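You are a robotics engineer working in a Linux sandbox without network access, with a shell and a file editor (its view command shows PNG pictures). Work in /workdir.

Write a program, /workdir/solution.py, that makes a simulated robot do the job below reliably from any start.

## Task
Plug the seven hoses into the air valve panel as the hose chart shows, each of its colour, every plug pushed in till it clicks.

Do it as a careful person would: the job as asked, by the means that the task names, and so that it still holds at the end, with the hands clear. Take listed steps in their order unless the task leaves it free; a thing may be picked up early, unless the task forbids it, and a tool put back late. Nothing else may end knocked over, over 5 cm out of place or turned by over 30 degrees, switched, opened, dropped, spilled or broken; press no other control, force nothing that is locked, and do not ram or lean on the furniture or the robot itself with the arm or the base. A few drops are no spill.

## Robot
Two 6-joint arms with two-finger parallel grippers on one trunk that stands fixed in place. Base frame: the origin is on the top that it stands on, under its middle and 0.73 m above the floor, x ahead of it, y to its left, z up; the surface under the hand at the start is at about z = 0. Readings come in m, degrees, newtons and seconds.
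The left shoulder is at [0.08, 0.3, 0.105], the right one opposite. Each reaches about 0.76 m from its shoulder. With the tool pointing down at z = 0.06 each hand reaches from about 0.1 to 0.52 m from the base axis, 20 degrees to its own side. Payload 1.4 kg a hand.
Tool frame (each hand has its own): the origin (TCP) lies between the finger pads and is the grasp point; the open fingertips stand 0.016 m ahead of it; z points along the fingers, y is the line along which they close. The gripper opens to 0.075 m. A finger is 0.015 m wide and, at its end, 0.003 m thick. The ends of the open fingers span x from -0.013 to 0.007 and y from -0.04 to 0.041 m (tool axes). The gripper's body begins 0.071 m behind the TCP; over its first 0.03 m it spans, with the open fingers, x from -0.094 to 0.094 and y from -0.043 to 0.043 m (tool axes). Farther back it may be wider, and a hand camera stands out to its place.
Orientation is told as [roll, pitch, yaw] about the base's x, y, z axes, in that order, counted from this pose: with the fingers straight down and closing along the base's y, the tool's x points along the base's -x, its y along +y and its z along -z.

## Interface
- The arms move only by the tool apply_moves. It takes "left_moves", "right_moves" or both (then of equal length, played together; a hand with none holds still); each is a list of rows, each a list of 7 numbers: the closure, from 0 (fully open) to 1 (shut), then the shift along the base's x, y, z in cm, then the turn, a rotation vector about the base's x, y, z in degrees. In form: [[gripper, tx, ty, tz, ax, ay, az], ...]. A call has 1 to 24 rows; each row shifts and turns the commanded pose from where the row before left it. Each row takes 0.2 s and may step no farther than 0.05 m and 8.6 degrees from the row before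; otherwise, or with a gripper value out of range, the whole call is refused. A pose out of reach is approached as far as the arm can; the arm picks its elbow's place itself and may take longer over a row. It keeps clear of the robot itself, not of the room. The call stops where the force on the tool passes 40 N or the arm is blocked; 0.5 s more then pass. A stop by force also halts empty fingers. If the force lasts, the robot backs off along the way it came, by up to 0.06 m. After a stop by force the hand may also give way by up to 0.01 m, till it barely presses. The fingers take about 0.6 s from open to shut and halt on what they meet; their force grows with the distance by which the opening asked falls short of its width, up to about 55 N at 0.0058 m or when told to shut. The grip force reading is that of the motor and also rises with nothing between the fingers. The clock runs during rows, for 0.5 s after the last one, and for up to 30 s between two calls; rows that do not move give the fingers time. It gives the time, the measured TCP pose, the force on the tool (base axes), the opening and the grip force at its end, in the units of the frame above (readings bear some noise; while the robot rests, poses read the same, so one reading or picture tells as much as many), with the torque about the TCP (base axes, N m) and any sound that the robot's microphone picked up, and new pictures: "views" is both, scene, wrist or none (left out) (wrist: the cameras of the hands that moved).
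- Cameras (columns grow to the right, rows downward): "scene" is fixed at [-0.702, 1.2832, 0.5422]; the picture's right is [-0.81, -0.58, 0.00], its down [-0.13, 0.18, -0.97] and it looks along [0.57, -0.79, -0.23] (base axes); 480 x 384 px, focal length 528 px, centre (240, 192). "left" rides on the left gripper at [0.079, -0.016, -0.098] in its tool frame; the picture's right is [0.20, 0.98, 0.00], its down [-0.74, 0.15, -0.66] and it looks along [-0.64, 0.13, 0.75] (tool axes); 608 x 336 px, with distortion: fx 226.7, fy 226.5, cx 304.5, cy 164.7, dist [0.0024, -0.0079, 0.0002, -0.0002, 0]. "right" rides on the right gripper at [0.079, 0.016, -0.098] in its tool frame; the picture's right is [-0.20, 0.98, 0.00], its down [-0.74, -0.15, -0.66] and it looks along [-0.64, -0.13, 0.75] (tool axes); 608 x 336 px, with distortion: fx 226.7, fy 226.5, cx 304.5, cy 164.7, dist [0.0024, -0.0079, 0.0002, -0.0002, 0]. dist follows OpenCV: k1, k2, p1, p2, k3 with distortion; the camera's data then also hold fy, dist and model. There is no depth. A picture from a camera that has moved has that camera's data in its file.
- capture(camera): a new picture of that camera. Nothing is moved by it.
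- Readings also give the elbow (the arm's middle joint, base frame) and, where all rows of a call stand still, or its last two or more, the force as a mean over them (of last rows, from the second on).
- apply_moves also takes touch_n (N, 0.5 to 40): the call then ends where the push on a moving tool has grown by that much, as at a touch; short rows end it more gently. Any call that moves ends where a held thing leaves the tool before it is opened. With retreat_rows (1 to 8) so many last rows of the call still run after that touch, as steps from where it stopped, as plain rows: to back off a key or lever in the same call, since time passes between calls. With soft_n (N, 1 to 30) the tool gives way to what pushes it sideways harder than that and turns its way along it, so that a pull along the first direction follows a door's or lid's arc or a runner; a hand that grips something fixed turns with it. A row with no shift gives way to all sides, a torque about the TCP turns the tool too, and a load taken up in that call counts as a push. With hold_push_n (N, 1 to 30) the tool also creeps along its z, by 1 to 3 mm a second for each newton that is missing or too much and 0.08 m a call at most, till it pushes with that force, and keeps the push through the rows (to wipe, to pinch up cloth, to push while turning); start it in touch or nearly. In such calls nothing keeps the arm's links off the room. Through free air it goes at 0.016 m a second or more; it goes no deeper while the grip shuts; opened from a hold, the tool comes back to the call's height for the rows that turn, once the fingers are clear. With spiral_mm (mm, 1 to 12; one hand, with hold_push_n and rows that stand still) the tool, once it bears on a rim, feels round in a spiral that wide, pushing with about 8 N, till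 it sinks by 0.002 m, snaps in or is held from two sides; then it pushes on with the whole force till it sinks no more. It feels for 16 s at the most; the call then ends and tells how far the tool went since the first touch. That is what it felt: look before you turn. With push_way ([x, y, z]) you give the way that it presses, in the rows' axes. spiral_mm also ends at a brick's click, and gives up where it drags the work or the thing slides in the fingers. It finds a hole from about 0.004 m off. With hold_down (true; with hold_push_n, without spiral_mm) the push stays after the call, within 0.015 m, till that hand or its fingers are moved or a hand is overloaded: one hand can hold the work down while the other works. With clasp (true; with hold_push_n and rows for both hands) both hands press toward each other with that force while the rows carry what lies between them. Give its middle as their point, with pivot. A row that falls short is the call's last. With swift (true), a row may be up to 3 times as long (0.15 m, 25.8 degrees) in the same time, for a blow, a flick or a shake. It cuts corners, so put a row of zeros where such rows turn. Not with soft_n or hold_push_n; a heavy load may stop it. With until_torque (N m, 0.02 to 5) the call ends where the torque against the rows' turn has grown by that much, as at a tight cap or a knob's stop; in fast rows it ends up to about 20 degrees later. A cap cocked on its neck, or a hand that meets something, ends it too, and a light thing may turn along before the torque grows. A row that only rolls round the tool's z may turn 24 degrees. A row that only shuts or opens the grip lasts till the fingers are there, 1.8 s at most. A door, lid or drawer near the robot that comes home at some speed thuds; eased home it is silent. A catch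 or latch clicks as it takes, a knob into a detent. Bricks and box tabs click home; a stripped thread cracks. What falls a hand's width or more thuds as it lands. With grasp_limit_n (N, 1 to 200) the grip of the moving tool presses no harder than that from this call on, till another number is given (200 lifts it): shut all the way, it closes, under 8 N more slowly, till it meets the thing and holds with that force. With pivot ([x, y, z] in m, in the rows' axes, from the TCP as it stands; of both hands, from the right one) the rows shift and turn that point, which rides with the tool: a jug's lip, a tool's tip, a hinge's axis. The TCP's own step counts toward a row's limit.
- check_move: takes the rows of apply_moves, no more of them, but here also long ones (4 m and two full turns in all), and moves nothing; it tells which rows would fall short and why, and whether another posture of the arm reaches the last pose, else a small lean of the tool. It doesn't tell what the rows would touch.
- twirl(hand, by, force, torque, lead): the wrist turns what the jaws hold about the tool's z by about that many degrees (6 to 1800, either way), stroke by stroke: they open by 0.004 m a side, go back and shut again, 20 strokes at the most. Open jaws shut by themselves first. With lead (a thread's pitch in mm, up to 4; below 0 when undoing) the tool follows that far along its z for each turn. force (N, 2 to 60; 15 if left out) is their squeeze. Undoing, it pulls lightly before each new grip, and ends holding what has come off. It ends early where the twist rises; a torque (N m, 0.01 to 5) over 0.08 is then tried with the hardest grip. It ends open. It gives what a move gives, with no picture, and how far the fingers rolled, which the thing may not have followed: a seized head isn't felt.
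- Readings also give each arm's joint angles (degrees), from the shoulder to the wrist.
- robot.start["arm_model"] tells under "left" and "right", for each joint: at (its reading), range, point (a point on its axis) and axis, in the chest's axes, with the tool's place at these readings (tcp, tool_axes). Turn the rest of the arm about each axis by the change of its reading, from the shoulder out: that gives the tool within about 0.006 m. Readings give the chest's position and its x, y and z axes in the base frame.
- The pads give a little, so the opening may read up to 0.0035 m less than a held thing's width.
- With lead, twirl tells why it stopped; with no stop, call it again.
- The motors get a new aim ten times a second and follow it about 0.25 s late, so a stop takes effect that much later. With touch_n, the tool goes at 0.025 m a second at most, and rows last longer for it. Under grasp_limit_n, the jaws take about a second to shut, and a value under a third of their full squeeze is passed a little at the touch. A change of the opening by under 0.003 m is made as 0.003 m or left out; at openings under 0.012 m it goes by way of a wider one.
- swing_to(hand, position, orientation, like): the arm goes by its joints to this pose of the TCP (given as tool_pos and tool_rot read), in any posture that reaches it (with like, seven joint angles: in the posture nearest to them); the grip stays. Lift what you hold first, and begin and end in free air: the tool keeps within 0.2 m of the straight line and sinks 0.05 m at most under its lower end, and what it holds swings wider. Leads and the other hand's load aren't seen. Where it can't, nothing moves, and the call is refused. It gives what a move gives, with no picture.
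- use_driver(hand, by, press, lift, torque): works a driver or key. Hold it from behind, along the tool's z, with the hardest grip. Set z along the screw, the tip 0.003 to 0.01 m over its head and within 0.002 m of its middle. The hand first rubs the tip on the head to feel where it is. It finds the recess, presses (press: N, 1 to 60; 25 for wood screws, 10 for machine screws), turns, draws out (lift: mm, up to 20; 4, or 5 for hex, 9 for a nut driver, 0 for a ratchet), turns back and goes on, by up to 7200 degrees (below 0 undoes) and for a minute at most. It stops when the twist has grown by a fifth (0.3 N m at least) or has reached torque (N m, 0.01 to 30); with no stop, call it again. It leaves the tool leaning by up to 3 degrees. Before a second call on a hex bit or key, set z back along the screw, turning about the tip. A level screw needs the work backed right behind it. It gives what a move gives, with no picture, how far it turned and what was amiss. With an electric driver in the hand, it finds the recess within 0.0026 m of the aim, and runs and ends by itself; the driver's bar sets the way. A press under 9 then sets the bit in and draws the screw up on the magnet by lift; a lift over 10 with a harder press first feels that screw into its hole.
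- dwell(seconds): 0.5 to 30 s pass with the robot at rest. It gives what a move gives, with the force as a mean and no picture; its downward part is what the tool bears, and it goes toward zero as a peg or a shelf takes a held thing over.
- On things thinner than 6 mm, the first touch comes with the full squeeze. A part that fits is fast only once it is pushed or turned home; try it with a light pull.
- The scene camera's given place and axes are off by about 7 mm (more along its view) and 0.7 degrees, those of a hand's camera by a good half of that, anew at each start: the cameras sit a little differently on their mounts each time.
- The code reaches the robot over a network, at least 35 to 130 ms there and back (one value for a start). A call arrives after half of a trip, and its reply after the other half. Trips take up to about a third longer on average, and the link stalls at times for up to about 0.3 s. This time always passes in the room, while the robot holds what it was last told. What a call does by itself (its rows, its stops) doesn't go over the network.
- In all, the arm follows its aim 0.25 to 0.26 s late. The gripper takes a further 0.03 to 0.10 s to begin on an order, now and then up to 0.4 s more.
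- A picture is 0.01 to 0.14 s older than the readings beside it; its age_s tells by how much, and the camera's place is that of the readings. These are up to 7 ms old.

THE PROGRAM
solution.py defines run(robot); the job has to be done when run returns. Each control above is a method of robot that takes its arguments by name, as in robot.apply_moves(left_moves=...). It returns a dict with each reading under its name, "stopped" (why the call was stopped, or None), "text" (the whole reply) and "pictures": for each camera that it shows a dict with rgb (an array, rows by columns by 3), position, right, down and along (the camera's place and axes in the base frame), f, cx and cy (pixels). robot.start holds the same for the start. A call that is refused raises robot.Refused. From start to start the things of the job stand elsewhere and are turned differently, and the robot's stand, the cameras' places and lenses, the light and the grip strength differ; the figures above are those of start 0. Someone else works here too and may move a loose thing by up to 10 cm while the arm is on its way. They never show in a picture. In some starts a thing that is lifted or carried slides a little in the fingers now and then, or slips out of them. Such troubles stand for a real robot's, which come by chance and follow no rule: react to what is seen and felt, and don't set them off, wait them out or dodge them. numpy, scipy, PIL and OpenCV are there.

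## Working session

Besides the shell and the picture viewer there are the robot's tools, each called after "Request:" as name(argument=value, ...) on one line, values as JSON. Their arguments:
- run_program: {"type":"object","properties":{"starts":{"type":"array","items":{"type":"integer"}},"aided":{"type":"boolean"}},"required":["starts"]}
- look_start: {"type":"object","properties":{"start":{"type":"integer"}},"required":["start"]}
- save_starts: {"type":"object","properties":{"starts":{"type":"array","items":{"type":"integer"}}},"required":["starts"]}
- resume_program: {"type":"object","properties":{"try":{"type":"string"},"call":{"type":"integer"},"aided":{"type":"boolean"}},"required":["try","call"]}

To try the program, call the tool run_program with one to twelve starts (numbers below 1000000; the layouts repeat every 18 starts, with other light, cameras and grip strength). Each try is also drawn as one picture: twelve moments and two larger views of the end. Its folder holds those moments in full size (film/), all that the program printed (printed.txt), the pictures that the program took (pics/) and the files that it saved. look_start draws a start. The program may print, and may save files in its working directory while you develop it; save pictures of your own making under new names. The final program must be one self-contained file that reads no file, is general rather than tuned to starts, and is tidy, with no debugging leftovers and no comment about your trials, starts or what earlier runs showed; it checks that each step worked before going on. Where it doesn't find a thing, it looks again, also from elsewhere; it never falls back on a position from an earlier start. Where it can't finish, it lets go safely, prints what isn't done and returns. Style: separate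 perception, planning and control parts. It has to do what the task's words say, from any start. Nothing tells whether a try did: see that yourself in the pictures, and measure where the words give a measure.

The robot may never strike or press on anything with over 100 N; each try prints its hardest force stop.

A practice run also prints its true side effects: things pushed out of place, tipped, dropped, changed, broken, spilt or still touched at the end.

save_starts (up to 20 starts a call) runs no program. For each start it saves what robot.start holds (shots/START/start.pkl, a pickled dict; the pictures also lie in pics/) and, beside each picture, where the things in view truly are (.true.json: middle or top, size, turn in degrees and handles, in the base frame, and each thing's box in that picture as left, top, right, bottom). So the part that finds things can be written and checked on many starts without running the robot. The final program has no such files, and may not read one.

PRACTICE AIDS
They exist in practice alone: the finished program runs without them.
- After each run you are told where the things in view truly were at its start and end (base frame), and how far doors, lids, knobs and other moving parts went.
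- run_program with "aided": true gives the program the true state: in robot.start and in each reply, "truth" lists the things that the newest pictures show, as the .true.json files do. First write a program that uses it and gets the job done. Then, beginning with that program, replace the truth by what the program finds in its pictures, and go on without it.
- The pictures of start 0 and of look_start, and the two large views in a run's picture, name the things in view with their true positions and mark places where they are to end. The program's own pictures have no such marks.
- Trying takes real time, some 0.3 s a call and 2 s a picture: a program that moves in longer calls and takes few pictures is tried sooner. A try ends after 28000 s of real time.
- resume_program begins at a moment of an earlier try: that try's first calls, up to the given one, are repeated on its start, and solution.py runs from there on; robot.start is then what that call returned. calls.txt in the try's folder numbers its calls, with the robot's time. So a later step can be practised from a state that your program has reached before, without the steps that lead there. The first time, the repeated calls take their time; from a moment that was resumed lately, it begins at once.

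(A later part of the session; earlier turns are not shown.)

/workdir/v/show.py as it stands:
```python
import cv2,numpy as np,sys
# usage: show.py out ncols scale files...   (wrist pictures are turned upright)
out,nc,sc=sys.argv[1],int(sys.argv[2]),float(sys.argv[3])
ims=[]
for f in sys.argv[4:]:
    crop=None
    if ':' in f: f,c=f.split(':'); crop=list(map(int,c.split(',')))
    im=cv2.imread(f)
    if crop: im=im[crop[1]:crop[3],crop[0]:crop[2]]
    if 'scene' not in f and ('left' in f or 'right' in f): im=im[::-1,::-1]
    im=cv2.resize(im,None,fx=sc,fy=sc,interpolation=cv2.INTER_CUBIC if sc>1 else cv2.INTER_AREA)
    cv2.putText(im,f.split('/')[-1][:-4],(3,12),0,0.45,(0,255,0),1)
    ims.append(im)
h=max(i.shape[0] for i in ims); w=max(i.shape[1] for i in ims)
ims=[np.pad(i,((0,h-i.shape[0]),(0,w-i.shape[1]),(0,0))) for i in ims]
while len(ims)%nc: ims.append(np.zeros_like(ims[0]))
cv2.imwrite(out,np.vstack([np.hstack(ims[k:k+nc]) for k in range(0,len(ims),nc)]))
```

```bash
cd /workdir && sed -n 84,99p runs/039_start93/dev.txt | cut -c1-700; ls runs/039_start93/p00[89]*.jpg runs/039_start93/p01[01]*.jpg; cat v/p.sh; v/p.sh 039_start93 2 1.3 - 93 96 106 108; sed -n 90,108p runs/039_start93/calls.txt | cut -c1-220; grep -h -A3 "unplug " runs/039_start{90,91,94,97,99,100,101,103,106}/dev.txt | grep -E "unplug|CLOSED" | cut -c1-170
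```

```text
[91] plug_in ==== (Hose(colour='red', sockets=(12, 14)), 5, 0) sim 170 real 430 pics 23
[91]  unplug left from 5 | p[ 3.1  0.  17.5] phi 70 along -7.5 | tool [376. 158.  69.] h -90 lean 20
[92]   travel -> left [376. 167. 108.] h -90 lean 20 F [ 0.3 -0.9  1.4] (7.1s)
[98]   CLOSED w 24.3 dz -0.6
[98]   TROUBLE unplug the fingers did not close on the plug's body
[100] > heard: pop
[100] inspect 
[101]    > heard: thud
[104]    HELD UP q [ 16.8   5.5  64.2  84.2  71.7 -66. ] goal [ 38.2   0.4 108.1  74.8  91.5 -79. ] from [ 21.7  12.2  86.5  78.   73.3 -66.6] 8 "time_s: 194.0\nleft_tool_pos: [0.3868, 0.1867, 0.2815]\nleft_tool_rot: [18.6, -25.9, -91.4]\nleft_contact_force: [-2.9, -0.5, -3.9]\nleft_mean force: [-2.8, -0.29, -3.23]\nleft_moment: [-0.04, -0.05, 0.0]\nleft_grip_width: 0.075\nleft_grasp_force: 0.2\nleft_joint angles: [16.8, 5.5, 0.0, 64.2, 84.3, 71.6, -66.1]\nleft_elbow: [0.1028, 0.2872, 0.368]\nright_tool_pos: [0.208, -0.4641, 0.1907]\nright_tool_rot: [-1.3, -22.9, -46.1]\nright_contact_force: [-0.4, -0.4, 0.4]\nright_mean force: [0.17, 0.16, 0.07]\nright_moment: [0.0, 0.0, -0.03]\nright_grip_
[104]    TROUBLE run the left arm was held up
[104] plug_in ==== (Hose(colour='red', sockets=(12, 14)), 5, 2) sim 194 real 482 pics 25
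[104]  unplug left from 5 | p[ 3.1  0.  17.5] phi 70 along -7.5 | tool [376. 158.  69.] h -90 lean 20
[105]   travel -> left [376. 167. 108.] h -90 lean 20 F [-0.3  0.  -0.3] (2.3s)
[110]   CLOSED w 0.0 dz -1.6
[110]   TROUBLE unplug the fingers did not close on the plug's body
[112] plug_in ==== (Hose(colour='red', sockets=(12, 14)), 5, 3) sim 205 real 497 pics 27
runs/039_start93/p0082_left.jpg
runs/039_start93/p0085_left.jpg
runs/039_start93/p0093_left.jpg
runs/039_start93/p0095_left.jpg
runs/039_start93/p0106_left.jpg
runs/039_start93/p0108_left.jpg
runs/039_start93/p0115_left.jpg
runs/039_start93/p0117_left.jpg
#!/bin/bash
# p.sh run ncols scale crop calls... 
r=$(ls -d /workdir/runs/$1* | head -1); nc=$2; sc=$3; crop=$4; shift 4; f=""
for n in "$@"; do p=$(ls $r/p*.jpg | awk -v n=$n -F/ 'substr($NF,2,4)+0>=n{print;exit}'); if [ "$crop" = "-" ]; then f="$f $p"; else f="$f $p:$crop"; fi; done
python3 /workdir/v/show.py /workdir/v/a.png $nc $sc $f
90 168.2 s apply_moves
91 170.2 s apply_moves
92 174.6 s apply_moves
93 174.7 s capture
94 176.7 s apply_moves
95 176.8 s capture
96 178.1 s apply_moves
97 179.3 s apply_moves
98 180.3 s apply_moves
99 181.6 s apply_moves
100 184.0 s apply_moves
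101 187.5 s apply_moves
102 188.7 s apply_moves
103 191.7 s apply_moves
104 194.0 s apply_moves
105 197.0 s apply_moves
106 197.1 s capture
107 199.3 s apply_moves
108 199.4 s capture
[135]  unplug right from 5 | p[ 3.1  0.  17.5] phi 70 along -7.5 | tool [377.  50.  69.] h 100 lean 20
[144]  unplug -> p[ 4.6 -0.  17.9] phi 70 along -8.4 w 11.7 (51.4s)
[422]  unplug right from 7 | p[ 3.1  0.  17.5] phi 70 along -7.5 | tool [ 376. -218.   69.] h 90 lean 20
[430]  unplug -> p[ 3.3 -0.  16.9] phi 70 along -7.0 w 12.0 (32.8s)
[117]  unplug left from 5 | p[ 3.1  0.  17.5] phi 70 along -7.5 | tool [377. 159.  69.] h -90 lean 20
[125]  unplug -> p[ 3.6  0.  16.3] phi 70 along -6.5 w 12.3 (24.7s)
[821]  unplug left from 4 | p[ 3.1  0.  17.5] phi 70 along -7.5 | tool [327. 155.  69.] h 10 lean 20
[831]  unplug -> p[ 3.1 -0.  17.2] phi 70 along -7.2 w 11.5 (59.8s)
[949]  unplug right from 7 | p[ 3.1  0.  17.5] phi 70 along -7.5 | tool [ 372. -114.   69.] h -20 lean 20
[958]  unplug -> p[ 3.8  0.  17.2] phi 70 along -7.5 w 11.9 (45.4s)
[1043]  unplug right from 7 | p[ 1.8  0.  17.9] phi 80 along -7.5 | tool [ 376. -116.   70.] h 120 lean 10
[1053]  unplug -> p[ 4.1  0.  17.7] phi 80 along -7.7 w 11.9 (33.6s)
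[1222]  unplug right from 7 | p[ 3.1  0.  17.5] phi 70 along -7.5 | tool [ 376. -117.   69.] h 110 lean 20
[1232]  unplug -> p[ 4.8  0.  19. ] phi 70 along -9.5 w 6.3 (52.1s)
[109]  unplug left from 5 | p[ 3.1  0.  17.5] phi 70 along -7.5 | tool [376. 159.  69.] h -90 lean 20
[117]  unplug -> p[ 3.4  0.  17.4] phi 70 along -7.5 w 12.2 (26.1s)
[91]  unplug left from 13 | p[ 3.1  0.  17.5] phi 70 along -7.5 | tool [458. 143.  69.] h 40 lean 20
[103]  unplug -> p[ 4.3  0.  17.5] phi 70 along -7.9 w 11.8 (30.0s)
[100]  unplug right from 5 | p[ 3.1  0.  17.5] phi 70 along -7.5 | tool [376. 101.  69.] h 70 lean 20
[111]  unplug -> p[ 3.8 -0.  18. ] phi 70 along -8.1 w 12.3 (45.2s)
[72]  unplug right from 5 | p[ 3.1  0.  17.5] phi 70 along -7.5 | tool [ 374. -146.   69.] h 60 lean 20
[81]  unplug -> p[ 2.5  0.  17.1] phi 70 along -6.9 w 12.3 (41.2s)
[139]  unplug right from 13 | p[ 3.1  0.  17.5] phi 70 along -7.5 | tool [ 458. -153.   69.] h 0 lean 20
[148]  unplug -> p[ 2.9 -0.  16.8] phi 70 along -6.7 w 12.0 (52.4s)
[741]  unplug right from 6 | p[ 3.1  0.  17.5] phi 70 along -7.5 | tool [ 327. -415.   69.] h 40 lean 20
[751]  unplug -> p[ 3.4  0.  17.5] phi 70 along -7.6 w 12.1 (38.1s)
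[93]  unplug right from 5 | p[ 3.1  0.  17.5] phi 70 along -7.5 | tool [376.  51.  69.] h 90 lean 20
[104]  unplug -> p[ 3.4 -0.  17.1] phi 70 along -7.2 w 12.2 (32.2s)
[671]  unplug right from 1 | p[ 1.8  0.  17.9] phi 80 along -7.5 | tool [283. -41.  70.] h 90 lean 10
[680]  unplug -> p[ 2.1 -0.  17.9] phi 80 along -7.5 w 12.5 (31.2s)
[109]  unplug left from 5 | p[ 3.1  0.  17.5] phi 70 along -7.5 | tool [375. 358.  69.] h -80 lean 20
[117]  unplug -> p[ 3.7 -0.  16.9] phi 70 along -7.1 w 11.8 (32.4s)
[556]  unplug right from 7 | p[ 3.1  0.  17.5] phi 70 along -7.5 | tool [375.  81.  69.] h 90 lean 20
[566]  unplug -> p[ 2.6  0.  18.3] phi 70 along -8.0 w 12.5 (44.9s)
[869]  unplug left from 3 | p[ 1.8  0.  17.9] phi 80 along -7.5 | tool [283. 178.  70.] h -100 lean 10
[878]  unplug -> p[ 2.3  0.  17.1] phi 80 along -6.8 w 11.8 (28.4s)
[93]  unplug left from 13 | p[ 3.1  0.  17.5] phi 70 along -7.5 | tool [408. 392.  69.] h 100 lean 20
[101]  unplug -> p[ 3.  -0.  18.6] phi 70 along -8.5 w 11.9 (27.3s)
[405]  unplug left from 2 | p[ 1.8  0.  17.9] phi 80 along -7.5 | tool [234. 268.  70.] h -90 lean 10
[413]  unplug -> p[ 0.7  0.  18.5] phi 80 along -7.9 w 11.9 (39.1s)
[436]  unplug left from 2 | p[ 3.1  0.  17.5] phi 70 along -7.5 | tool [233. 264.  69.] h 70 lean 20
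[444]  unplug -> p[ 3.8  0.  18.9] phi 70 along -9.1 w 11.9 (38.9s)
[467]  unplug left from 2 | p[ 3.1  0.  17.5] phi 70 along -7.5 | tool [235. 270.  69.] h -110 lean 20
[476]  unplug -> p[ 4.   0.  21.2] phi 70 along -11.3 w 11.5 (39.7s)
[498]  unplug left from 2 | p[ 3.1  0.  17.5] phi 70 along -7.5 | tool [235. 270.  69.] h -110 lean 20
[508]  unplug -> p[ 2.7 -0.  17.8] phi 70 along -7.6 w 11.9 (44.4s)
[588]  unplug left from 2 | p[ 1.8  0.  17.9] phi 80 along -7.5 | tool [233. 271.  70.] h -80 lean 10
[596]  unplug -> p[ 0.6  0.  19.9] phi 80 along -9.3 w 12.2 (34.0s)
[788]  unplug left from 3 | p[ 1.8  0.  17.9] phi 80 along -7.5 | tool [234. 229.  70.] h -90 lean 10
[798]  unplug -> p[ 1.4 -0.  20.1] phi 80 along -9.6 w 12.2 (31.1s)
```

```bash
cd /workdir && python3 v/show.py v/a.png 2 1.3 runs/039_start93/p0093_left.jpg runs/039_start93/p0095_left.jpg runs/039_start93/p0106_left.jpg runs/039_start95/p0129_left.jpg runs/039_start105/p0101_left.jpg runs/039_start94/p0113_left.jpg 2>&1 | tail -1; ls runs/039_start95/p012* runs/039_start95/p013* runs/039_start105/p009* runs/039_start105/p010* runs/039_start94/p011*
```

```text
TypeError: 'NoneType' object is not subscriptable
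runs/039_start105/p0099_left.jpg
runs/039_start105/p0101_left.jpg
runs/039_start94/p0111_left.jpg
runs/039_start94/p0113_left.jpg
runs/039_start94/p0119_left.jpg
runs/039_start95/p0126_left.jpg
runs/039_start95/p0128_left.jpgls: cannot access 'runs/039_start95/p013*': No such file or directory
```

```bash
cd /workdir && python3 v/show.py v/a.png 2 1.3 runs/039_start93/p0093_left.jpg runs/039_start93/p0095_left.jpg runs/039_start95/p0126_left.jpg runs/039_start95/p0128_left.jpg runs/039_start105/p0101_left.jpg runs/039_start94/p0113_left.jpg 2>&1 | tail -1
```

```text
(no output)
```

View /workdir/v/a.png

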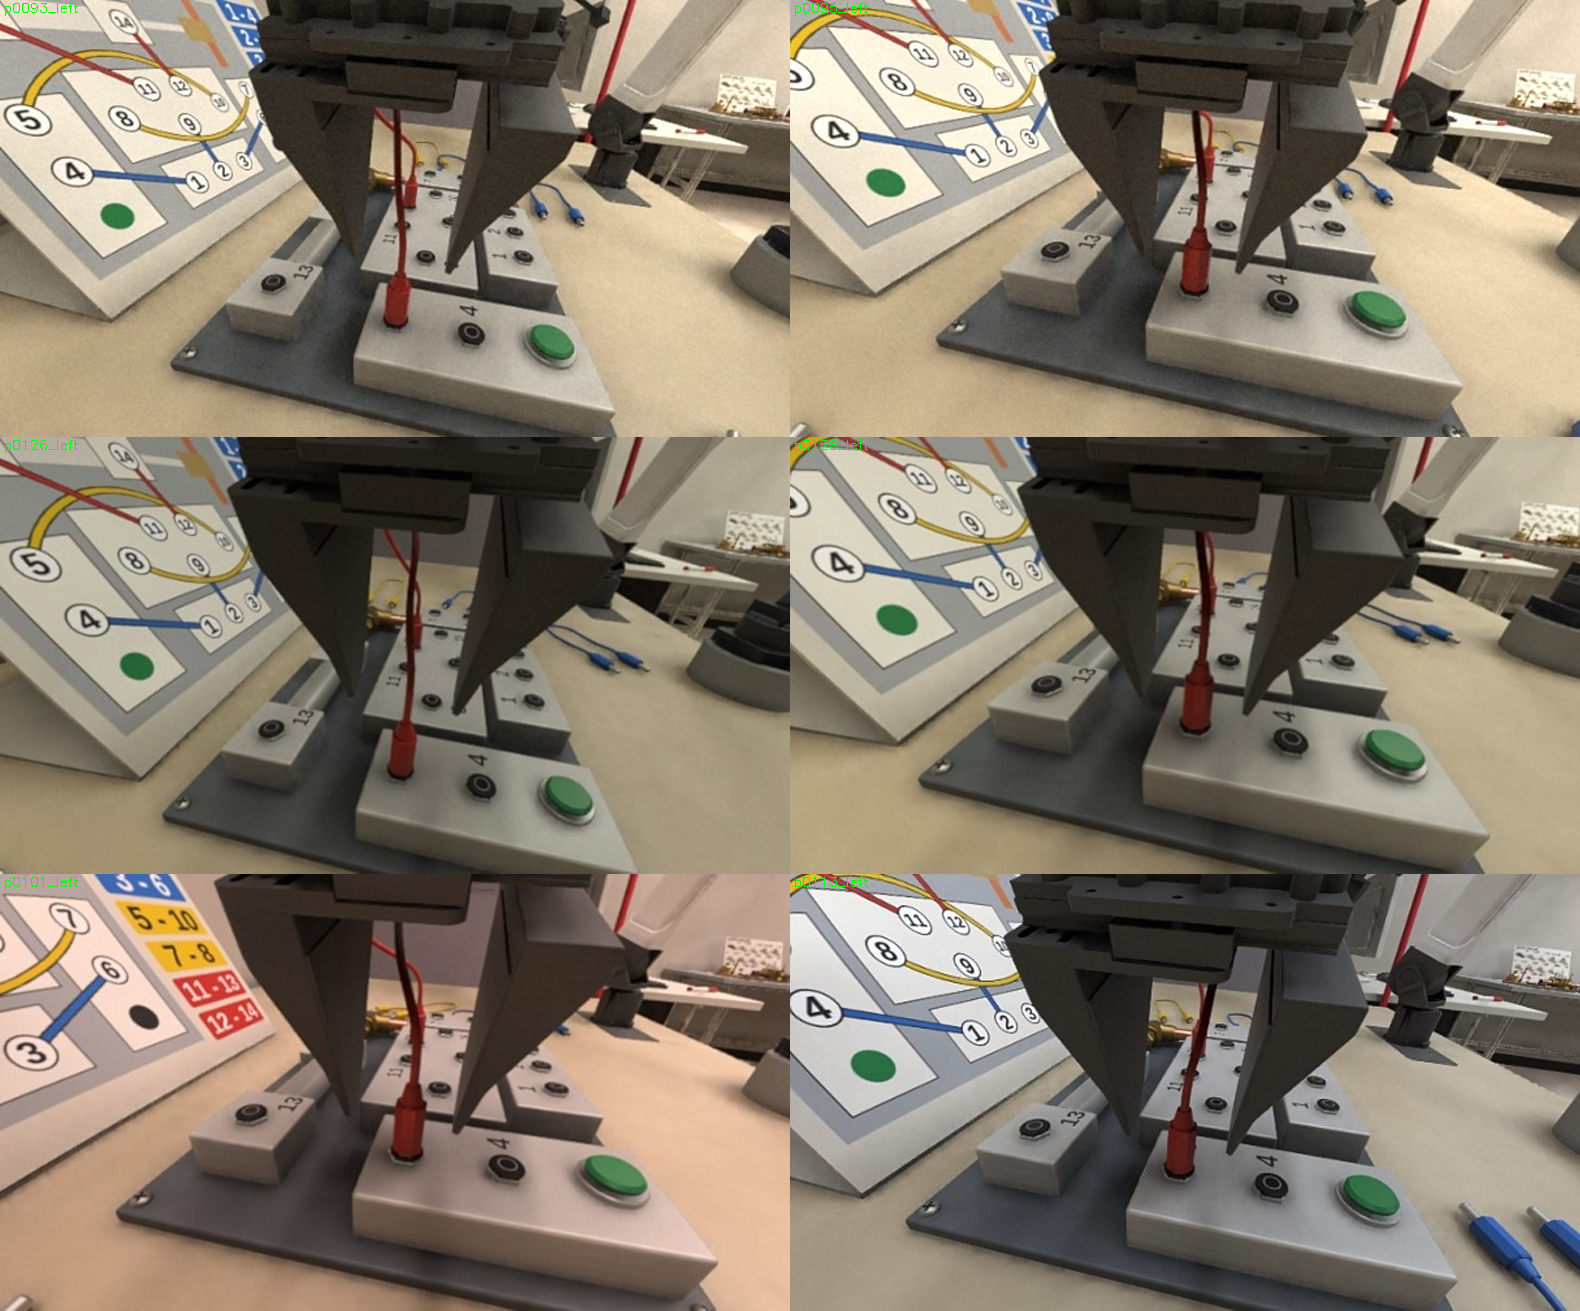

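```bash
cd /workdir && for s in 91 95 103 105; do echo "== $s"; grep -n -B14 "HELD UP" runs/039_start$s/dev.txt | grep -v -E "dip after|look moved|plug_share|press ->|see_pressed|measure_held|gauge" | cut -c1-200 | tail -28; done
```

```text
== 91
432-[523]   travel -> right [294. -89. 110.] h 84 lean 26 F [1.5 2.8 1.8] (7.7s)
433-[524]   find_plugs -> 3 views: blue [239.  12.  25.] ax[ 2.4  1.5 -9.6] sc 0.70 
437-[524]  scan -> blue [239.  12.  26.] ax[ 2.4  1.5 -9.6] sc 0.70| truth d[-1. -1.  0.] tilt 16 (est 17) views 3 sure 1 (25.9s)
438-[526]  travel -> right [ 213. -458.  190.] h -46 lean 23 F [ 1.2  0.5 -2. ] (11.3s)
439-[526]  take left blue [239.  12.  26.] ax[ 2.4  1.5 -9.6] sc 0.70 | p[ 6.2  0.  15.3] phi 40 along -7.5 | tool [232.  16.  40.] h -64 lean 51 o 30 ol -1 cost 5.3 gap 11 side 17
440-[527]   travel -> left [216.  36.  77.] h -64 lean 51 F [ 0.6 -0.6  1.7] (5.4s)
441-[528]   find_again -> True blue [239.  11.  26.] ax[ 2.   1.9 -9.6] sc 0.70 drop 0.0 err [ 17.1 -20.7 -40.4] | truth d[-0. -1.  0.] tilt 16 (est 16) (2.1s)
442-[531]   find_again -> True blue [240.  11.  26.] ax[ 2.7  1.  -9.6] sc 0.70 drop 0.0 err [ 0.2  1.1 -1.6] | truth d[-2. -0. -0.] tilt 16 (est 17) (1.6s)
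443-[533]  take -> p[ 8.   0.  16.4] phi 46 along -9.5 w 12.3 (25.9s)
444-[533]  stand_up inner [-61. 100.] sense -1 slope 55 end 90
445:[536]     HELD UP q [ 56.4  -8.5 110.5  44.8  93.6 -19.8] goal [ 42.   13.2  99.3  63.   83.8 -44.8] from [ 63.7 -14.9 134.8  20.2 100.8  -8.1] 11 "time_s: 911.3\nleft_tool_pos: [0.2634, 0.0397, 0
== 95
85-[121]    > heard: snap
88-[124]  insert -> True (72.8s)
89-[124] plug_in ==== (Hose(colour='red', sockets=(12, 14)), 5, 0) sim 222 real 514 pics 36
90-[124]  unplug left from 5 | p[ 3.1  0.  17.5] phi 70 along -7.5 | tool [375. 257.  69.] h -90 lean 20
91-[125]   travel -> left [375. 266. 108.] h -90 lean 20 F [ 0.8 -0.1  0.9] (5.9s)
92-[134]   CLOSED w 25.1 dz 1.8
93-[134]   TROUBLE unplug the fingers did not close on the plug's body
94-[136] > heard: pop
95-[136] inspect 
96-[137]    > heard: thud
97:[140]    HELD UP q [ -0.7   5.1  75.   85.   65.4 -87.9] goal [ 13.2   7.1  91.   78.5  87.9 -81.2] from [  3.9   5.1  91.3  79.8  69.6 -87.8] 6 "time_s: 248.3\nleft_tool_pos: [0.3957, 0.2751, 0.23
--
418-[546]  take left blue [326. 301.  25.] ax[-4.1 -1.9 -8.9] sc 0.88 | p[ 7.   0.  14.2] phi 30 along -7.5 | tool [326. 311.  37.] h -50 lean 57 o 44 ol -1 cost 3.3 gap 22 side 26
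419-[547]   travel -> left [316. 337.  72.] h -50 lean 57 F [ 0.6 -0.1  2. ] (11.4s)
420-[548]   find_again -> True blue [326. 301.  25.] ax[-3.8 -2.3 -9. ] sc 0.88 drop 0.0 err [ 10.7 -28.1 -35.5] | truth d[2. 2. 0.] tilt 27 (est 26) (1.7s)
421-[551]   find_again -> True blue [325. 300.  25.] ax[-3.2 -3.2 -8.9] sc 0.88 drop 0.0 err [-2.4 -1.   0.6] | truth d[ 2.  3. -0.] tilt 27 (est 27) (1.6s)
422-[555]  take -> p[ 4.4 -0.  12.3] phi 35 along -4.2 w 12.4 (33.2s)
423-[555]  stand_up inner [-94. 100.] sense -1 slope 55 end 80
424-[556]   travel -> left [271. 193.  76.] h -90 lean 20 F [-0.6  0.4  1.9] (13.4s)
427-[563]   lean short [6.2 0.9 2.5] [4.1 1.  3.3] [0.8 1.  3.2] [-3.2  1.2  3.3] grip 6.8 w 12.9
429-[566]   points_back -> False 
431-[566]  stand_up wall [-72. 162.] sense -1 slope 55 end 90
432:[570]     HELD UP q [ -9.   -7.4 120.1  66.1  78.7  34.9] goal [-22.9  -5.  124.1  61.2  77.1  68.1] from [ 25.2 -11.3 120.3  64.1  80.4 -53.2] 20 "time_s: 977.7\nleft_tool_pos: [0.2701, 0.2753, 0
== 103
40-[50] plug_in ==== (Hose(colour='red', sockets=(12, 14)), None, 0) sim 99 real 256 pics 13
41-[51]   travel -> left [476. 540. 110.] h 120 lean 26 F [1.6 3.  0.8] (6.3s)
42-[53]   travel -> left [428. 512. 110.] h 30 lean 26 F [2.6 0.8 1.2] (5.2s)
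43-[54]   find_plugs -> 2 views: red [437. 517.   5.] ax[ 8.3  5.3 -2.1] sc 0.85; red [437. 517.   5.] ax[ 8.4  5.2 -1.7] sc 0.78 
46-[55]   travel -> left [476. 540. 110.] h -60 lean 26 F [-4.7 -1.4 -1.5] (5.6s)
47-[56]   find_plugs -> 3 views: red [439. 517.   9.] ax[ 7.8  5.9 -2.3] sc 0.77 
51-[56]  scan -> red [439. 517.   9.] ax[ 7.8  5.9 -2.3] sc 0.77 views 3 sure 1 (25.6s)
52-[56]  take left red [439. 517.   9.] ax[ 7.8  5.9 -2.3] sc 0.77 | p[-10.3   0.   12.4] phi 170 along -11.0 | tool [430. 512.  22.] h 38 lean 6 o 30 ol 1 cost 3.2 gap 23 side 5
53-[60]     > left hand out of reach, approached as far as the arm can: row 7 (row 7: joint 4 at its end (1 is at the shoulder); short by 0.012 m and 0.0 degrees)
54:[60]     HELD UP q [-29.4  43.3  36.8  82.6  90.6 -27.5] goal [-33.5  47.5  50.3  81.2  84.8   6.1] from [-25.7  22.9  85.3  46.5  91.1 -77. ] 13 "time_s: 125.2\nleft_tool_pos: [0.455, 0.5479, 0.15
== 105
82-[94]    > heard: snap
85-[97]  insert -> True (71.6s)
86-[97] plug_in ==== (Hose(colour='red', sockets=(12, 14)), 5, 0) sim 176 real 466 pics 24
87-[97]  unplug left from 5 | p[ 3.1  0.  17.5] phi 70 along -7.5 | tool [376. 208.  69.] h -90 lean 20
88-[98]   travel -> left [376. 217. 108.] h -90 lean 20 F [ 1.1 -0.4  1.1] (4.4s)
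89-[104]   CLOSED w 24.6 dz -0.4
90-[104]   TROUBLE unplug the fingers did not close on the plug's body
91-[106] > heard: pop
92-[106] inspect 
93-[107]    > heard: thud
94:[110]    HELD UP q [  5.8   1.5  71.2  83.6  65.2 -81.3] goal [ 38.2 -13.1 120.2  75.7  87.4 -82.4] from [ 11.7   9.3  90.5  79.5  68.7 -80.8] 9 "time_s: 199.3\nleft_tool_pos: [0.3899, 0.2365, 0.27
--
580-[691]   find_plugs -> 2 views: blue [238. 115.  23.] ax[ 2.5  4.2 -8.7] sc 0.79 
583-[693]   travel -> right [ 213. -458.  190.] h -46 lean 23 F [1.9 0.  1.8] (17.2s)
584-[694]   travel -> left [264. 279. 110.] h -6 lean 0 F [ 0.3 -0.3  0.7] (3.3s)
585-[695]   find_plugs -> 3 views: blue [237. 115.  24.] ax[ 2.4  4.2 -8.8] sc 0.80 
589-[695]  scan -> blue [237. 115.  24.] ax[ 2.4  4.2 -8.8] sc 0.80| truth d[ 1.  2. -1.] tilt 28 (est 29) views 3 sure 1 (40.1s)
590-[695]  take left blue [237. 115.  24.] ax[ 2.4  4.2 -8.8] sc 0.80 | p[ 6.2  0.  15.3] phi 40 along -7.5 | tool [228. 114.  38.] h -44 lean 50 o 44 ol -1 cost 2.6 gap 10 side 28
591-[696]   travel -> left [204. 121.  75.] h -44 lean 50 F [0.  0.4 2.1] (7.0s)
592-[697]   find_again -> True blue [238. 115.  24.] ax[ 2.1  4.2 -8.8] sc 0.80 drop 0.0 err [ 21.4 -10.  -36.5] | truth d[ 1.  2. -1.] tilt 28 (est 28) 
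593-[698]     > left hand out of reach, approached as far as the arm can: row 2 (row 2: the arm would meet the robot's body; short by 0.004 m and 0.0 degrees)
594:[701]     HELD UP q [ 96.3 -30.8 120.8  78.4 139.9  32. ] goal [ 66.2 -20.8 152.9  14.4 122.3   1.5] from [ 71.7 -28.3 149.8  27.  126.5   4.7] 6 "time_s: 1174.7\nleft_tool_pos: [0.1567, 0.1555, 0
```

```bash
cd /workdir && grep -c "heard: pop" runs/039_start*/dev.txt; for s in 90 91 93 94 95 97 99 100 101 103 105 106; do awk -v s=$s '/====|take [lr]|unplug [lr]|stand_up [wi]|insert [0-9]|insert ->|put_down|draw_out|unplug ->|TROUBLE/{prev2=prev; prev=substr($0,1,130)} /heard.*pop/{print s": "$0"   <= "prev}' runs/039_start$s/dev.txt; done | grep -v "<= .*unplug [lr]" | cut -c1-220
```

```text
runs/039_start100/dev.txt:3
runs/039_start101/dev.txt:2
runs/039_start103/dev.txt:4
runs/039_start105/dev.txt:5
runs/039_start106/dev.txt:7
runs/039_start90/dev.txt:2
runs/039_start91/dev.txt:8
runs/039_start93/dev.txt:3
runs/039_start94/dev.txt:1
runs/039_start95/dev.txt:3
runs/039_start97/dev.txt:1
runs/039_start99/dev.txt:1
91: [632]     > heard: pop   <= [631]  stand_up inner [-61. 100.] sense -1 slope 70 end 80
91: [720]     > heard: pop   <= [719]  stand_up inner [ -61. -100.] sense -1 slope 70 end 80
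91: [782]     > heard: pop   <= [781]  insert 1 [283.  60.  69.] h -90 lean 11 land None curl None
93: [100] > heard: pop   <= [98]   TROUBLE unplug the fingers did not close on the plug's body
93: [606]     > heard: pop   <= [586] plug_in ==== (Hose(colour='yellow', sockets=(7, 8)), None, 5) sim 1026 real 2912 pics 127
95: [136] > heard: pop   <= [134]   TROUBLE unplug the fingers did not close on the plug's body
103: [250]     > heard: pop   <= [249]  take left yellow [354. 492.   6.] ax[ 5.7 -8.2 -0.1] sc 0.90 | p[11.5  0.  10.5] phi 0 along -11.0 | tool [347. 501.  17.] 
105: [106] > heard: pop   <= [104]   TROUBLE unplug the fingers did not close on the plug's body
105: [274]    > heard: pop, thud   <= [273] plug_in ==== (Hose(colour='yellow', sockets=(7, 8)), None, 0) sim 460 real 1149 pics 64
```

```bash
cd /workdir && f(){ awk -v a=$2 -v b=$3 -F'[][]' '$2+0>=a && $2+0<=b' runs/039_start$1/dev.txt | grep -v -E "dip after|look moved|plug_share|press ->|see_pressed|gauge|find_plugs" | cut -c1-${4:-190}; }; declare -f f > dev/f.sh; echo == 103; f 103 236 252; echo == 105; f 105 262 276; echo == 91; f 91 620 650; f 91 712 724; f 91 770 800
```

```text
== 103
[239]    measure_held -> p[-2.2 -0.3 13.5] phi 90 along -3.0 w 11.8  
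[246]    > heard: snap
[249]  insert -> True (80.2s)
[249] plug_in ==== (Hose(colour='yellow', sockets=(5, 10)), None, 0) sim 390 real 1102 pics 53
[249]  take left yellow [354. 492.   6.] ax[ 5.7 -8.2 -0.1] sc 0.90 | p[11.5  0.  10.5] phi 0 along -11.0 | tool [347. 501.  17.] h 125 lean 5 o 30 ol -1 cost 3.5 gap -1 side 5
[250]     > heard: pop
[250]   travel -> left [347. 501.  62.] h 125 lean 5 F [-0.1 -0.4  0.8] (23.6s)
[251]   find_again -> True yellow [354. 492.   6.] ax[ 5.7 -8.2 -0.1] sc 0.90 drop 0.0 err [ -3.8   4.2 -56.6] | truth d[-1. -0. -0.] tilt 90 (est 89) (2.1s)
== 105
[263]    measure_held -> p[-0.2 -0.4 16.8] phi 94 along -6.3 w 11.8 | truth d[ -1. -45. -10.] tilt 2 (est 3) 
[270]    > heard: snap
[273]  insert -> True (73.4s)
[273] plug_in ==== (Hose(colour='yellow', sockets=(7, 8)), None, 0) sim 460 real 1149 pics 64
[274]    > heard: pop, thud
[275]  travel -> left [213. 458. 190.] h 46 lean 23 F [-0.4  0.8  1.6] (25.3s)
[275]  take right yellow [ 448. -171.    6.] ax[5.3 8.5 0.3] sc 0.95 | p[-10.3   0.   12.4] phi 170 along -11.0 | tool [ 442. -181.   17.] h 58 lean 12 o 30 ol 1 cost 7.6 gap -1 side 1
[276]   travel -> right [ 442. -181.   62.] h 58 lean 12 F [-3.1 -1.3 -0.8] (5.8s)
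== 91
[621]   travel -> right [160. 170. 110.] h 36 lean 26 F [1.6 3.9 1.1] (7.4s)
[623]   travel -> right [294. -89. 110.] h 42 lean 26 F [2.2 0.7 2.5] (5.2s)
[624]  scan -> blue [240.  47.  26.] ax[ 2.2  1.9 -9.6] sc 0.73| truth d[ 1. -0.  0.] tilt 16 (est 17) views 3 sure 1 (25.1s)
[625]  travel -> right [ 213. -458.  190.] h -46 lean 23 F [ 0.8  0.6 -2.6] (6.7s)
[625]  take left blue [240.  47.  26.] ax[ 2.2  1.9 -9.6] sc 0.73 | p[ 6.2  0.  15.3] phi 40 along -7.5 | tool [233.  51.  40.] h -62 lean 49 o 30 ol -1 cost 3.8 gap 11 side 17
[626]   travel -> left [216.  69.  78.] h -62 lean 49 F [ 2.2 -1.   1.8] (5.2s)
[627]   find_again -> True blue [241.  47.  26.] ax[ 1.6  2.1 -9.6] sc 0.73 drop 0.0 err [ 17.8 -21.5 -30.5] | truth d[-0. -0. -0.] tilt 16 (est 16) 
[629]   find_again -> True blue [241.  47.  26.] ax[ 1.6  2.3 -9.6] sc 0.73 drop 0.0 err [0.5 0.8 1.2] | truth d[-0. -1.  0.] tilt 16 (est 16) 
[631]  take -> p[ 6.8  0.  14. ] phi 40 along -7.1 w 11.9 (19.1s)
[631]  stand_up inner [-61. 100.] sense -1 slope 70 end 80
[632]     > heard: pop
[632]   travel -> left [304. 102.  81.] h -90 lean 30 F [ 0.6 -0.8  2.3] (12.7s)
[633]   measure_held -> p[ 6.8  0.  14. ] phi 40 along -7.1 w 11.9 | truth d[-0. -3.  0.] tilt 18 (est 17) 
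[638]   lean short [0.9 2.6 0.3] [-0.3  2.6  0.1] [-1.9  2.6  0.3] grip 6.9 w 12.9
[641]   points_back -> False 
[641]   measure_held -> p[ 2.1  0.2 14.9] phi 70 along -4.7 w 11.9 | truth d[-1. -3. -3.] tilt 12 (est 11) 
[641]  insert 4 [331. 158.  66.] h -109 lean 20 land None curl None
[642]   travel -> left [336. 157.  94.] h -109 lean 20 F [ 0.4 -1.1  2. ] (11.6s)
[643]    UNCLEAR p[ 2.3 -0.3 15.4] phi 69 along -5.2
[643]   measure_held -> p[ 2.3 -0.3 15.4] phi 69 along -5.2 w 11.9 | truth d[-1. -4. -1.] tilt 2 (est 1) 
[646]     UNCLEAR p[ 0.6  0.  17.7] phi 70 along -6.7
[646]    measure_held -> p[ 0.6  0.  17.7] phi 70 along -6.7 w 11.9 | truth d[-1. -1. -0.] tilt 2 (est 3) 
[712]   find_again -> True blue [242.   6.  26.] ax[ 1.1 -0.1 -9.9] sc 0.76 drop 0.0 err [ 13.7  23.4 -26. ] | truth d[-1. -1. -0.] tilt 6 (est 7) (2.2s)
[714]   find_again -> True blue [242.   6.  26.] ax[ 0.2 -1.3 -9.9] sc 0.76 drop 0.0 err [ 0.6  3.6 -1.2] | truth d[ 0. -1.  0.] tilt 6 (est 7) 
[717]   find_again -> True blue [242.   7.  26.] ax[ 0.2 -1.6 -9.9] sc 0.76 drop 0.0 err [0.8 1.7 0.7] | truth d[ 1.  1. -0.] tilt 9 (est 9) (3.7s)
[719]  take -> p[ 4.4  0.  15.5] phi 39 along -6.2 w 11.9 (31.6s)
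[719]  stand_up inner [ -61. -100.] sense -1 slope 70 end 80
[720]     > heard: pop
[720]   travel -> right [304. -64.  81.] h 90 lean 31 F [-0.2  1.   1.5] (14.4s)
[721]   measure_held -> p[ 4.4  0.  15.5] phi 39 along -6.2 w 11.9 | truth d[ 0.  2. -0.] tilt 15 (est 17) 
[770]   travel -> left [476.  60. 210.] h -120 lean 26 F [0.  0.9 1.3] (9.2s)
[772]   travel -> left [166.  62. 150.] h -111 lean 0 F [1.4 1.1 0.5] (5.0s)
[773]  scan -> blue [365.  67.  53.] ax[-3.6 -6.8 -6.4] sc 0.83| truth d[-0.  0. -1.] tilt 51 (est 50) views 8 sure 1 (81.9s)
[773]  take left blue [365.  67.  53.] ax[-3.6 -6.8 -6.4] sc 0.83 | p[ 1.8  0.  17.9] phi 80 along -7.5 | tool [371.  80.  64.] h -90 lean 58 o 44 ol 1 cost 17.8 gap -16 side 29
[774]   travel -> left [381. 107.  98.] h -90 lean 58 F [1.  0.1 0.8] (9.6s)
[775]   find_again -> True blue [377.  71.  52.] ax[ 0.3 -7.6 -6.5] sc 0.83 drop 0.0 err [ -9.3 -19.8 -38.1] | truth d[ -3. -17. -10.] tilt 90 (est 50) (1.6s)
[779]   find_again -> False blue [377.  71.  52.] ax[ 0.3 -7.6 -6.5] sc 0.83 drop 0.0 err [-1.6 -0.7 -3. ] | truth d[ -3. -31.  -6.] tilt 100 (est 50) (1.7s)
[781]  take -> p[ 5.2  0.  16.5] phi 79 along -6.8 w 11.9 (46.2s)
[781]  insert 1 [283.  60.  69.] h -90 lean 11 land None curl None
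[782]     > heard: pop
[782]   travel -> left [288.  60.  97.] h -90 lean 11 F [ 2.4 -1.5  1. ] (17.8s)
[783]    UNCLEAR none
[783]    TROUBLE measure_held the plug does not sit well in the fingers
[783]  put_down [372. 198.  70.] h -0 lean 0
[785]   travel -> left [372. 198.  70.] h -0 lean 0 F [ 0.4 -2.6  2.8] (29.1s)
[786]   STOP stopped in row 2 (left hand): the force on the tool changed by as much
[788] inspect 
[789]  travel -> left [333. 143. 150.] h -30 lean 26 F [ 3.2 -0.6  1.6] (4.4s)
[791]  travel -> left [233. -88. 110.] h -24 lean 26 F [ 1.6 -4.   1.6] (6.1s)
[793]  travel -> left [335.  52. 210.] h 48 lean 26 F [ 1.9 -1.1  2.1] (5.6s)
[796]  travel -> left [464. 169. 210.] h -108 lean 26 F [ 3.  -1.8  1.9] (8.2s)
[798]  travel -> left [428. 261. 110.] h -48 lean 26 F [ 3.1 -1.1  1. ] (3.2s)
```

```bash
cd /workdir && cat > solution.py <<'EOF'
import numpy as np, cv2
from scipy.spatial.transform import Rotation
def eul(z,x):
    z=np.array(z,float); z/=np.linalg.norm(z); x=np.array(x,float); x-=z*(x@z); x/=np.linalg.norm(x)
    R=np.c_[x,np.cross(z,x),z]@np.diag([-1,1,-1.]); return Rotation.from_matrix(R).as_euler('xyz',degrees=True).tolist()
def run(robot):
    def sw(h,p,z,x):
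        try: r=robot.swing_to(hand=h,position=p,orientation=eul(z,x)); print(h,r[h+'_tool_pos'],r[h+'_tool_rot']); return True
        except robot.Refused as e: print(h,e); return False
    sw('left',[0.30,0.06,0.16],[0.55,-0.8,0.05],[0,0,-1])
    for k,x in enumerate(([0,0,1],[0,0,-1])):
        if not sw('right',[0.33,-0.02,0.27],[0.55,0.8,-0.25 if k==0 else -0.2],x): continue
        for o in (12,21,25,30,44):
            robot.apply_moves(right_moves=[[1-o/75,0,0,0,0,0,0]]*2)
            cv2.imwrite('g%d_%d.png'%(k,o),robot.capture(camera='left')['pictures']['left']['rgb'][...,2::-1])
EOF
```

```text
(no output)
```

Request:
run_program(starts=[1], aided=true)

```text
start 1: the program ran to its end; ended at 10 s after 13 calls; force stops 0; side effects: none; picture: runs/040_start1/film.png
truly, at the start (base frame, m): blue air hose middle [0.2, 0.331, 0.003]; blue hose plug middle [0.194, 0.249, 0.006], turned 169.0 degrees; blue hose plug middle [0.238, 0.259, 0.006], turned 172.0 degrees; blue air hose middle [0.375, -0.291, 0.003]; blue hose plug middle [0.356, -0.21, 0.006], turned 147.0 degrees; yellow air hose middle [0.317, 0.383, 0.003]; yellow hose plug middle [0.322, 0.277, 0.006], turned 163.0 degrees; yellow hose plug middle [0.365, 0.288, 0.006], turned 171.0 degrees; yellow air hose middle [0.421, -0.355, 0.003]; yellow hose plug middle [0.44, -0.25, 0.006], turned 141.0 degrees; yellow hose plug middle [0.482, -0.268, 0.006], turned 116.0 degrees; red air hose middle [0.44, 0.347, 0.003]; red hose plug middle [0.413, 0.26, 0.006], turned 152.0 degrees; red hose plug middle [0.458, 0.258, 0.006], turned 156.0 degrees; red air hose middle [0.544, 0.353, 0.003]; red hose plug middle [0.547, 0.261, 0.006], turned 171.0 degrees
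truly, at the end (base frame, m): blue air hose middle [0.2, 0.331, 0.003]; blue hose plug middle [0.194, 0.249, 0.006], turned 169.0 degrees; blue hose plug middle [0.238, 0.259, 0.006], turned 172.0 degrees; yellow air hose middle [0.317, 0.383, 0.003]; yellow hose plug middle [0.322, 0.277, 0.006], turned 163.0 degrees; yellow hose plug middle [0.365, 0.288, 0.006], turned 171.0 degrees; red air hose middle [0.44, 0.347, 0.003]; red hose plug middle [0.413, 0.26, 0.006], turned 152.0 degrees; red hose plug middle [0.458, 0.258, 0.006], turned 156.0 degrees; red air hose middle [0.544, 0.353, 0.003]; red hose plug middle [0.547, 0.261, 0.006], turned 171.0 degrees; red hose plug middle [0.59, 0.273, 0.006], turned 174.0 degrees; hose chart middle [0.646, -0.017, 0.133], turned -86.0 degrees
left [0.3053, 0.0634, 0.147] [-60.7, -87.8, 6.6]
right it found no way there; nothing moved
right [0.3293, -0.0266, 0.2607] [6.7, -74.3, 47.6]
```

```bash
cd /workdir && ls runs/040_start1/*.png; python3 v/show.py v/a.png 2 1.3 runs/040_start1/g1_12.png runs/040_start1/g1_21.png runs/040_start1/g1_30.png runs/040_start1/g1_44.png
```

```text
runs/040_start1/film.png
runs/040_start1/g1_12.png
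runs/040_start1/g1_21.png
runs/040_start1/g1_25.png
runs/040_start1/g1_30.png
runs/040_start1/g1_44.png
```

View /workdir/v/a.png

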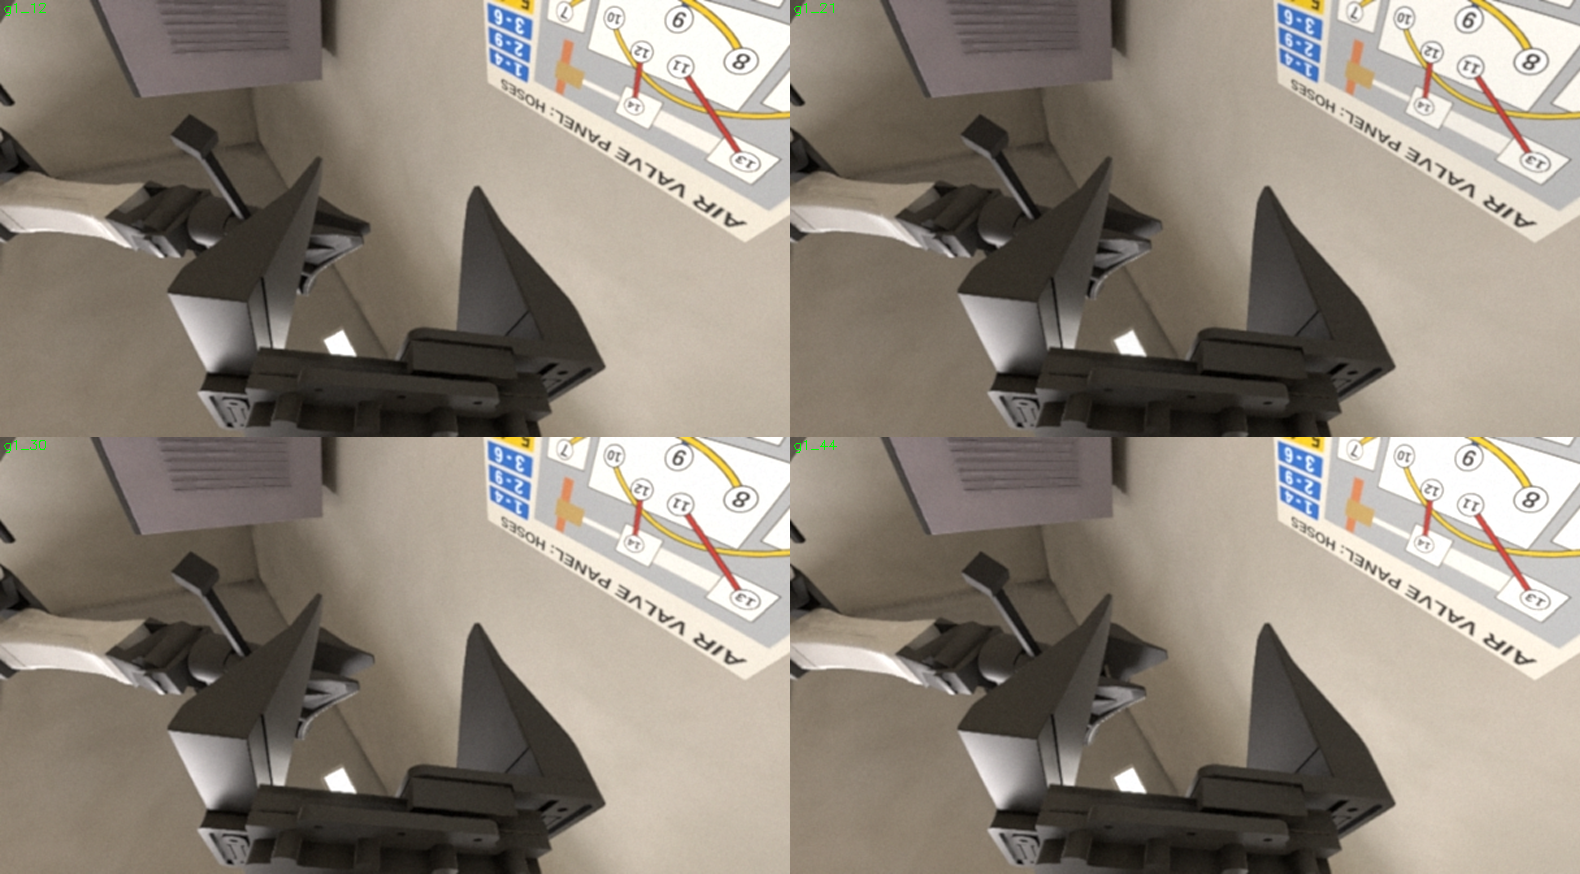

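```bash
cd /workdir && cat > solution.py <<'EOF'
import numpy as np, cv2
from scipy.spatial.transform import Rotation
def eul(z,x):
    z=np.array(z,float); z/=np.linalg.norm(z); x=np.array(x,float); x-=z*(x@z); x/=np.linalg.norm(x)
    R=np.c_[x,np.cross(z,x),z]@np.diag([-1,1,-1.]); return Rotation.from_matrix(R).as_euler('xyz',degrees=True).tolist()
def run(robot):
    def sw(h,p,z,x):
        try: r=robot.swing_to(hand=h,position=p,orientation=eul(z,x)); print(h,r[h+'_tool_pos'],r[h+'_tool_rot']); return True
        except robot.Refused as e: print(h,e); return False
    # left camera looks level towards the right hand: tool leans up
    z=np.array([0.5,-0.87,0]); 
    sw('left',[0.33,0.07,0.30],z*0.8+np.array([0,0,0.15]),[0,0,-1])
    zr=np.array([0.35,0.93,0.0])
    for k,p in enumerate(([0.315,0.045,0.215],)):
        if not sw('right',p,zr,[0,0,-1]): continue
        for j,turn in enumerate((0,90,-180)):
            if turn:
                n=abs(turn)//15; robot.apply_moves(right_moves=[[0.6,0,0,0,*(zr/np.linalg.norm(zr)*turn/n)]]*n)
            for o in (12,30,60):
                robot.apply_moves(right_moves=[[1-o/75,0,0,0,0,0,0]]*2)
                cv2.imwrite('g%d_%d.png'%(j,o),robot.capture(camera='left')['pictures']['left']['rgb'][...,2::-1])
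EOF
```

```text
(no output)
```

Request:
run_program(starts=[1], aided=true)

```text
start 1: the program ran to its end; ended at 21 s after 22 calls; force stops 0; side effects: none; picture: runs/041_start1/film.png
truly, at the start (base frame, m): blue air hose middle [0.2, 0.331, 0.003]; blue hose plug middle [0.194, 0.249, 0.006], turned 169.0 degrees; blue hose plug middle [0.238, 0.259, 0.006], turned 172.0 degrees; blue air hose middle [0.375, -0.291, 0.003]; blue hose plug middle [0.356, -0.21, 0.006], turned 147.0 degrees; yellow air hose middle [0.317, 0.383, 0.003]; yellow hose plug middle [0.322, 0.277, 0.006], turned 163.0 degrees; yellow hose plug middle [0.365, 0.288, 0.006], turned 171.0 degrees; yellow air hose middle [0.421, -0.355, 0.003]; yellow hose plug middle [0.44, -0.25, 0.006], turned 141.0 degrees; yellow hose plug middle [0.482, -0.268, 0.006], turned 116.0 degrees; red air hose middle [0.44, 0.347, 0.003]; red hose plug middle [0.413, 0.26, 0.006], turned 152.0 degrees; red hose plug middle [0.458, 0.258, 0.006], turned 156.0 degrees; red air hose middle [0.544, 0.353, 0.003]; red hose plug middle [0.547, 0.261, 0.006], turned 171.0 degrees
truly, at the end (base frame, m): blue air hose middle [0.2, 0.331, 0.003]; blue hose plug middle [0.194, 0.249, 0.006], turned 169.0 degrees; blue hose plug middle [0.238, 0.259, 0.006], turned 172.0 degrees; yellow air hose middle [0.317, 0.383, 0.003]; yellow hose plug middle [0.322, 0.277, 0.006], turned 163.0 degrees; yellow hose plug middle [0.365, 0.288, 0.006], turned 171.0 degrees; yellow air hose middle [0.421, -0.355, 0.003]; yellow hose plug middle [0.44, -0.25, 0.006], turned 141.0 degrees; yellow hose plug middle [0.482, -0.268, 0.006], turned 116.0 degrees; red air hose middle [0.44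, 0.347, 0.003]; red hose plug middle [0.413, 0.26, 0.006], turned 152.0 degrees; red hose plug middle [0.458, 0.258, 0.006], turned 156.0 degrees; red air hose middle [0.544, 0.353, 0.003]; red hose plug middle [0.547, 0.261, 0.006], turned 171.0 degrees; red hose plug middle [0.59, 0.273, 0.006], turned 174.0 degrees; hose chart middle [0.646, -0.017, 0.133], turned -86.0 degrees
left [0.3385, 0.0741, 0.2905] [-164.7, -82.3, 106.9]
solution.py:15: UserWarning: Gimbal lock detected. Setting third angle to zero since it is not possible to uniquely determine all angles.
  if not sw('right',p,zr,[0,0,-1]): continue
right [0.3192, 0.0422, 0.1981] [30.4, -84.5, 37.4]
```

```bash
cd /workdir && python3 v/show.py v/a.png 3 1.0 runs/041_start1/g*.png
```

```text
(no output)
```

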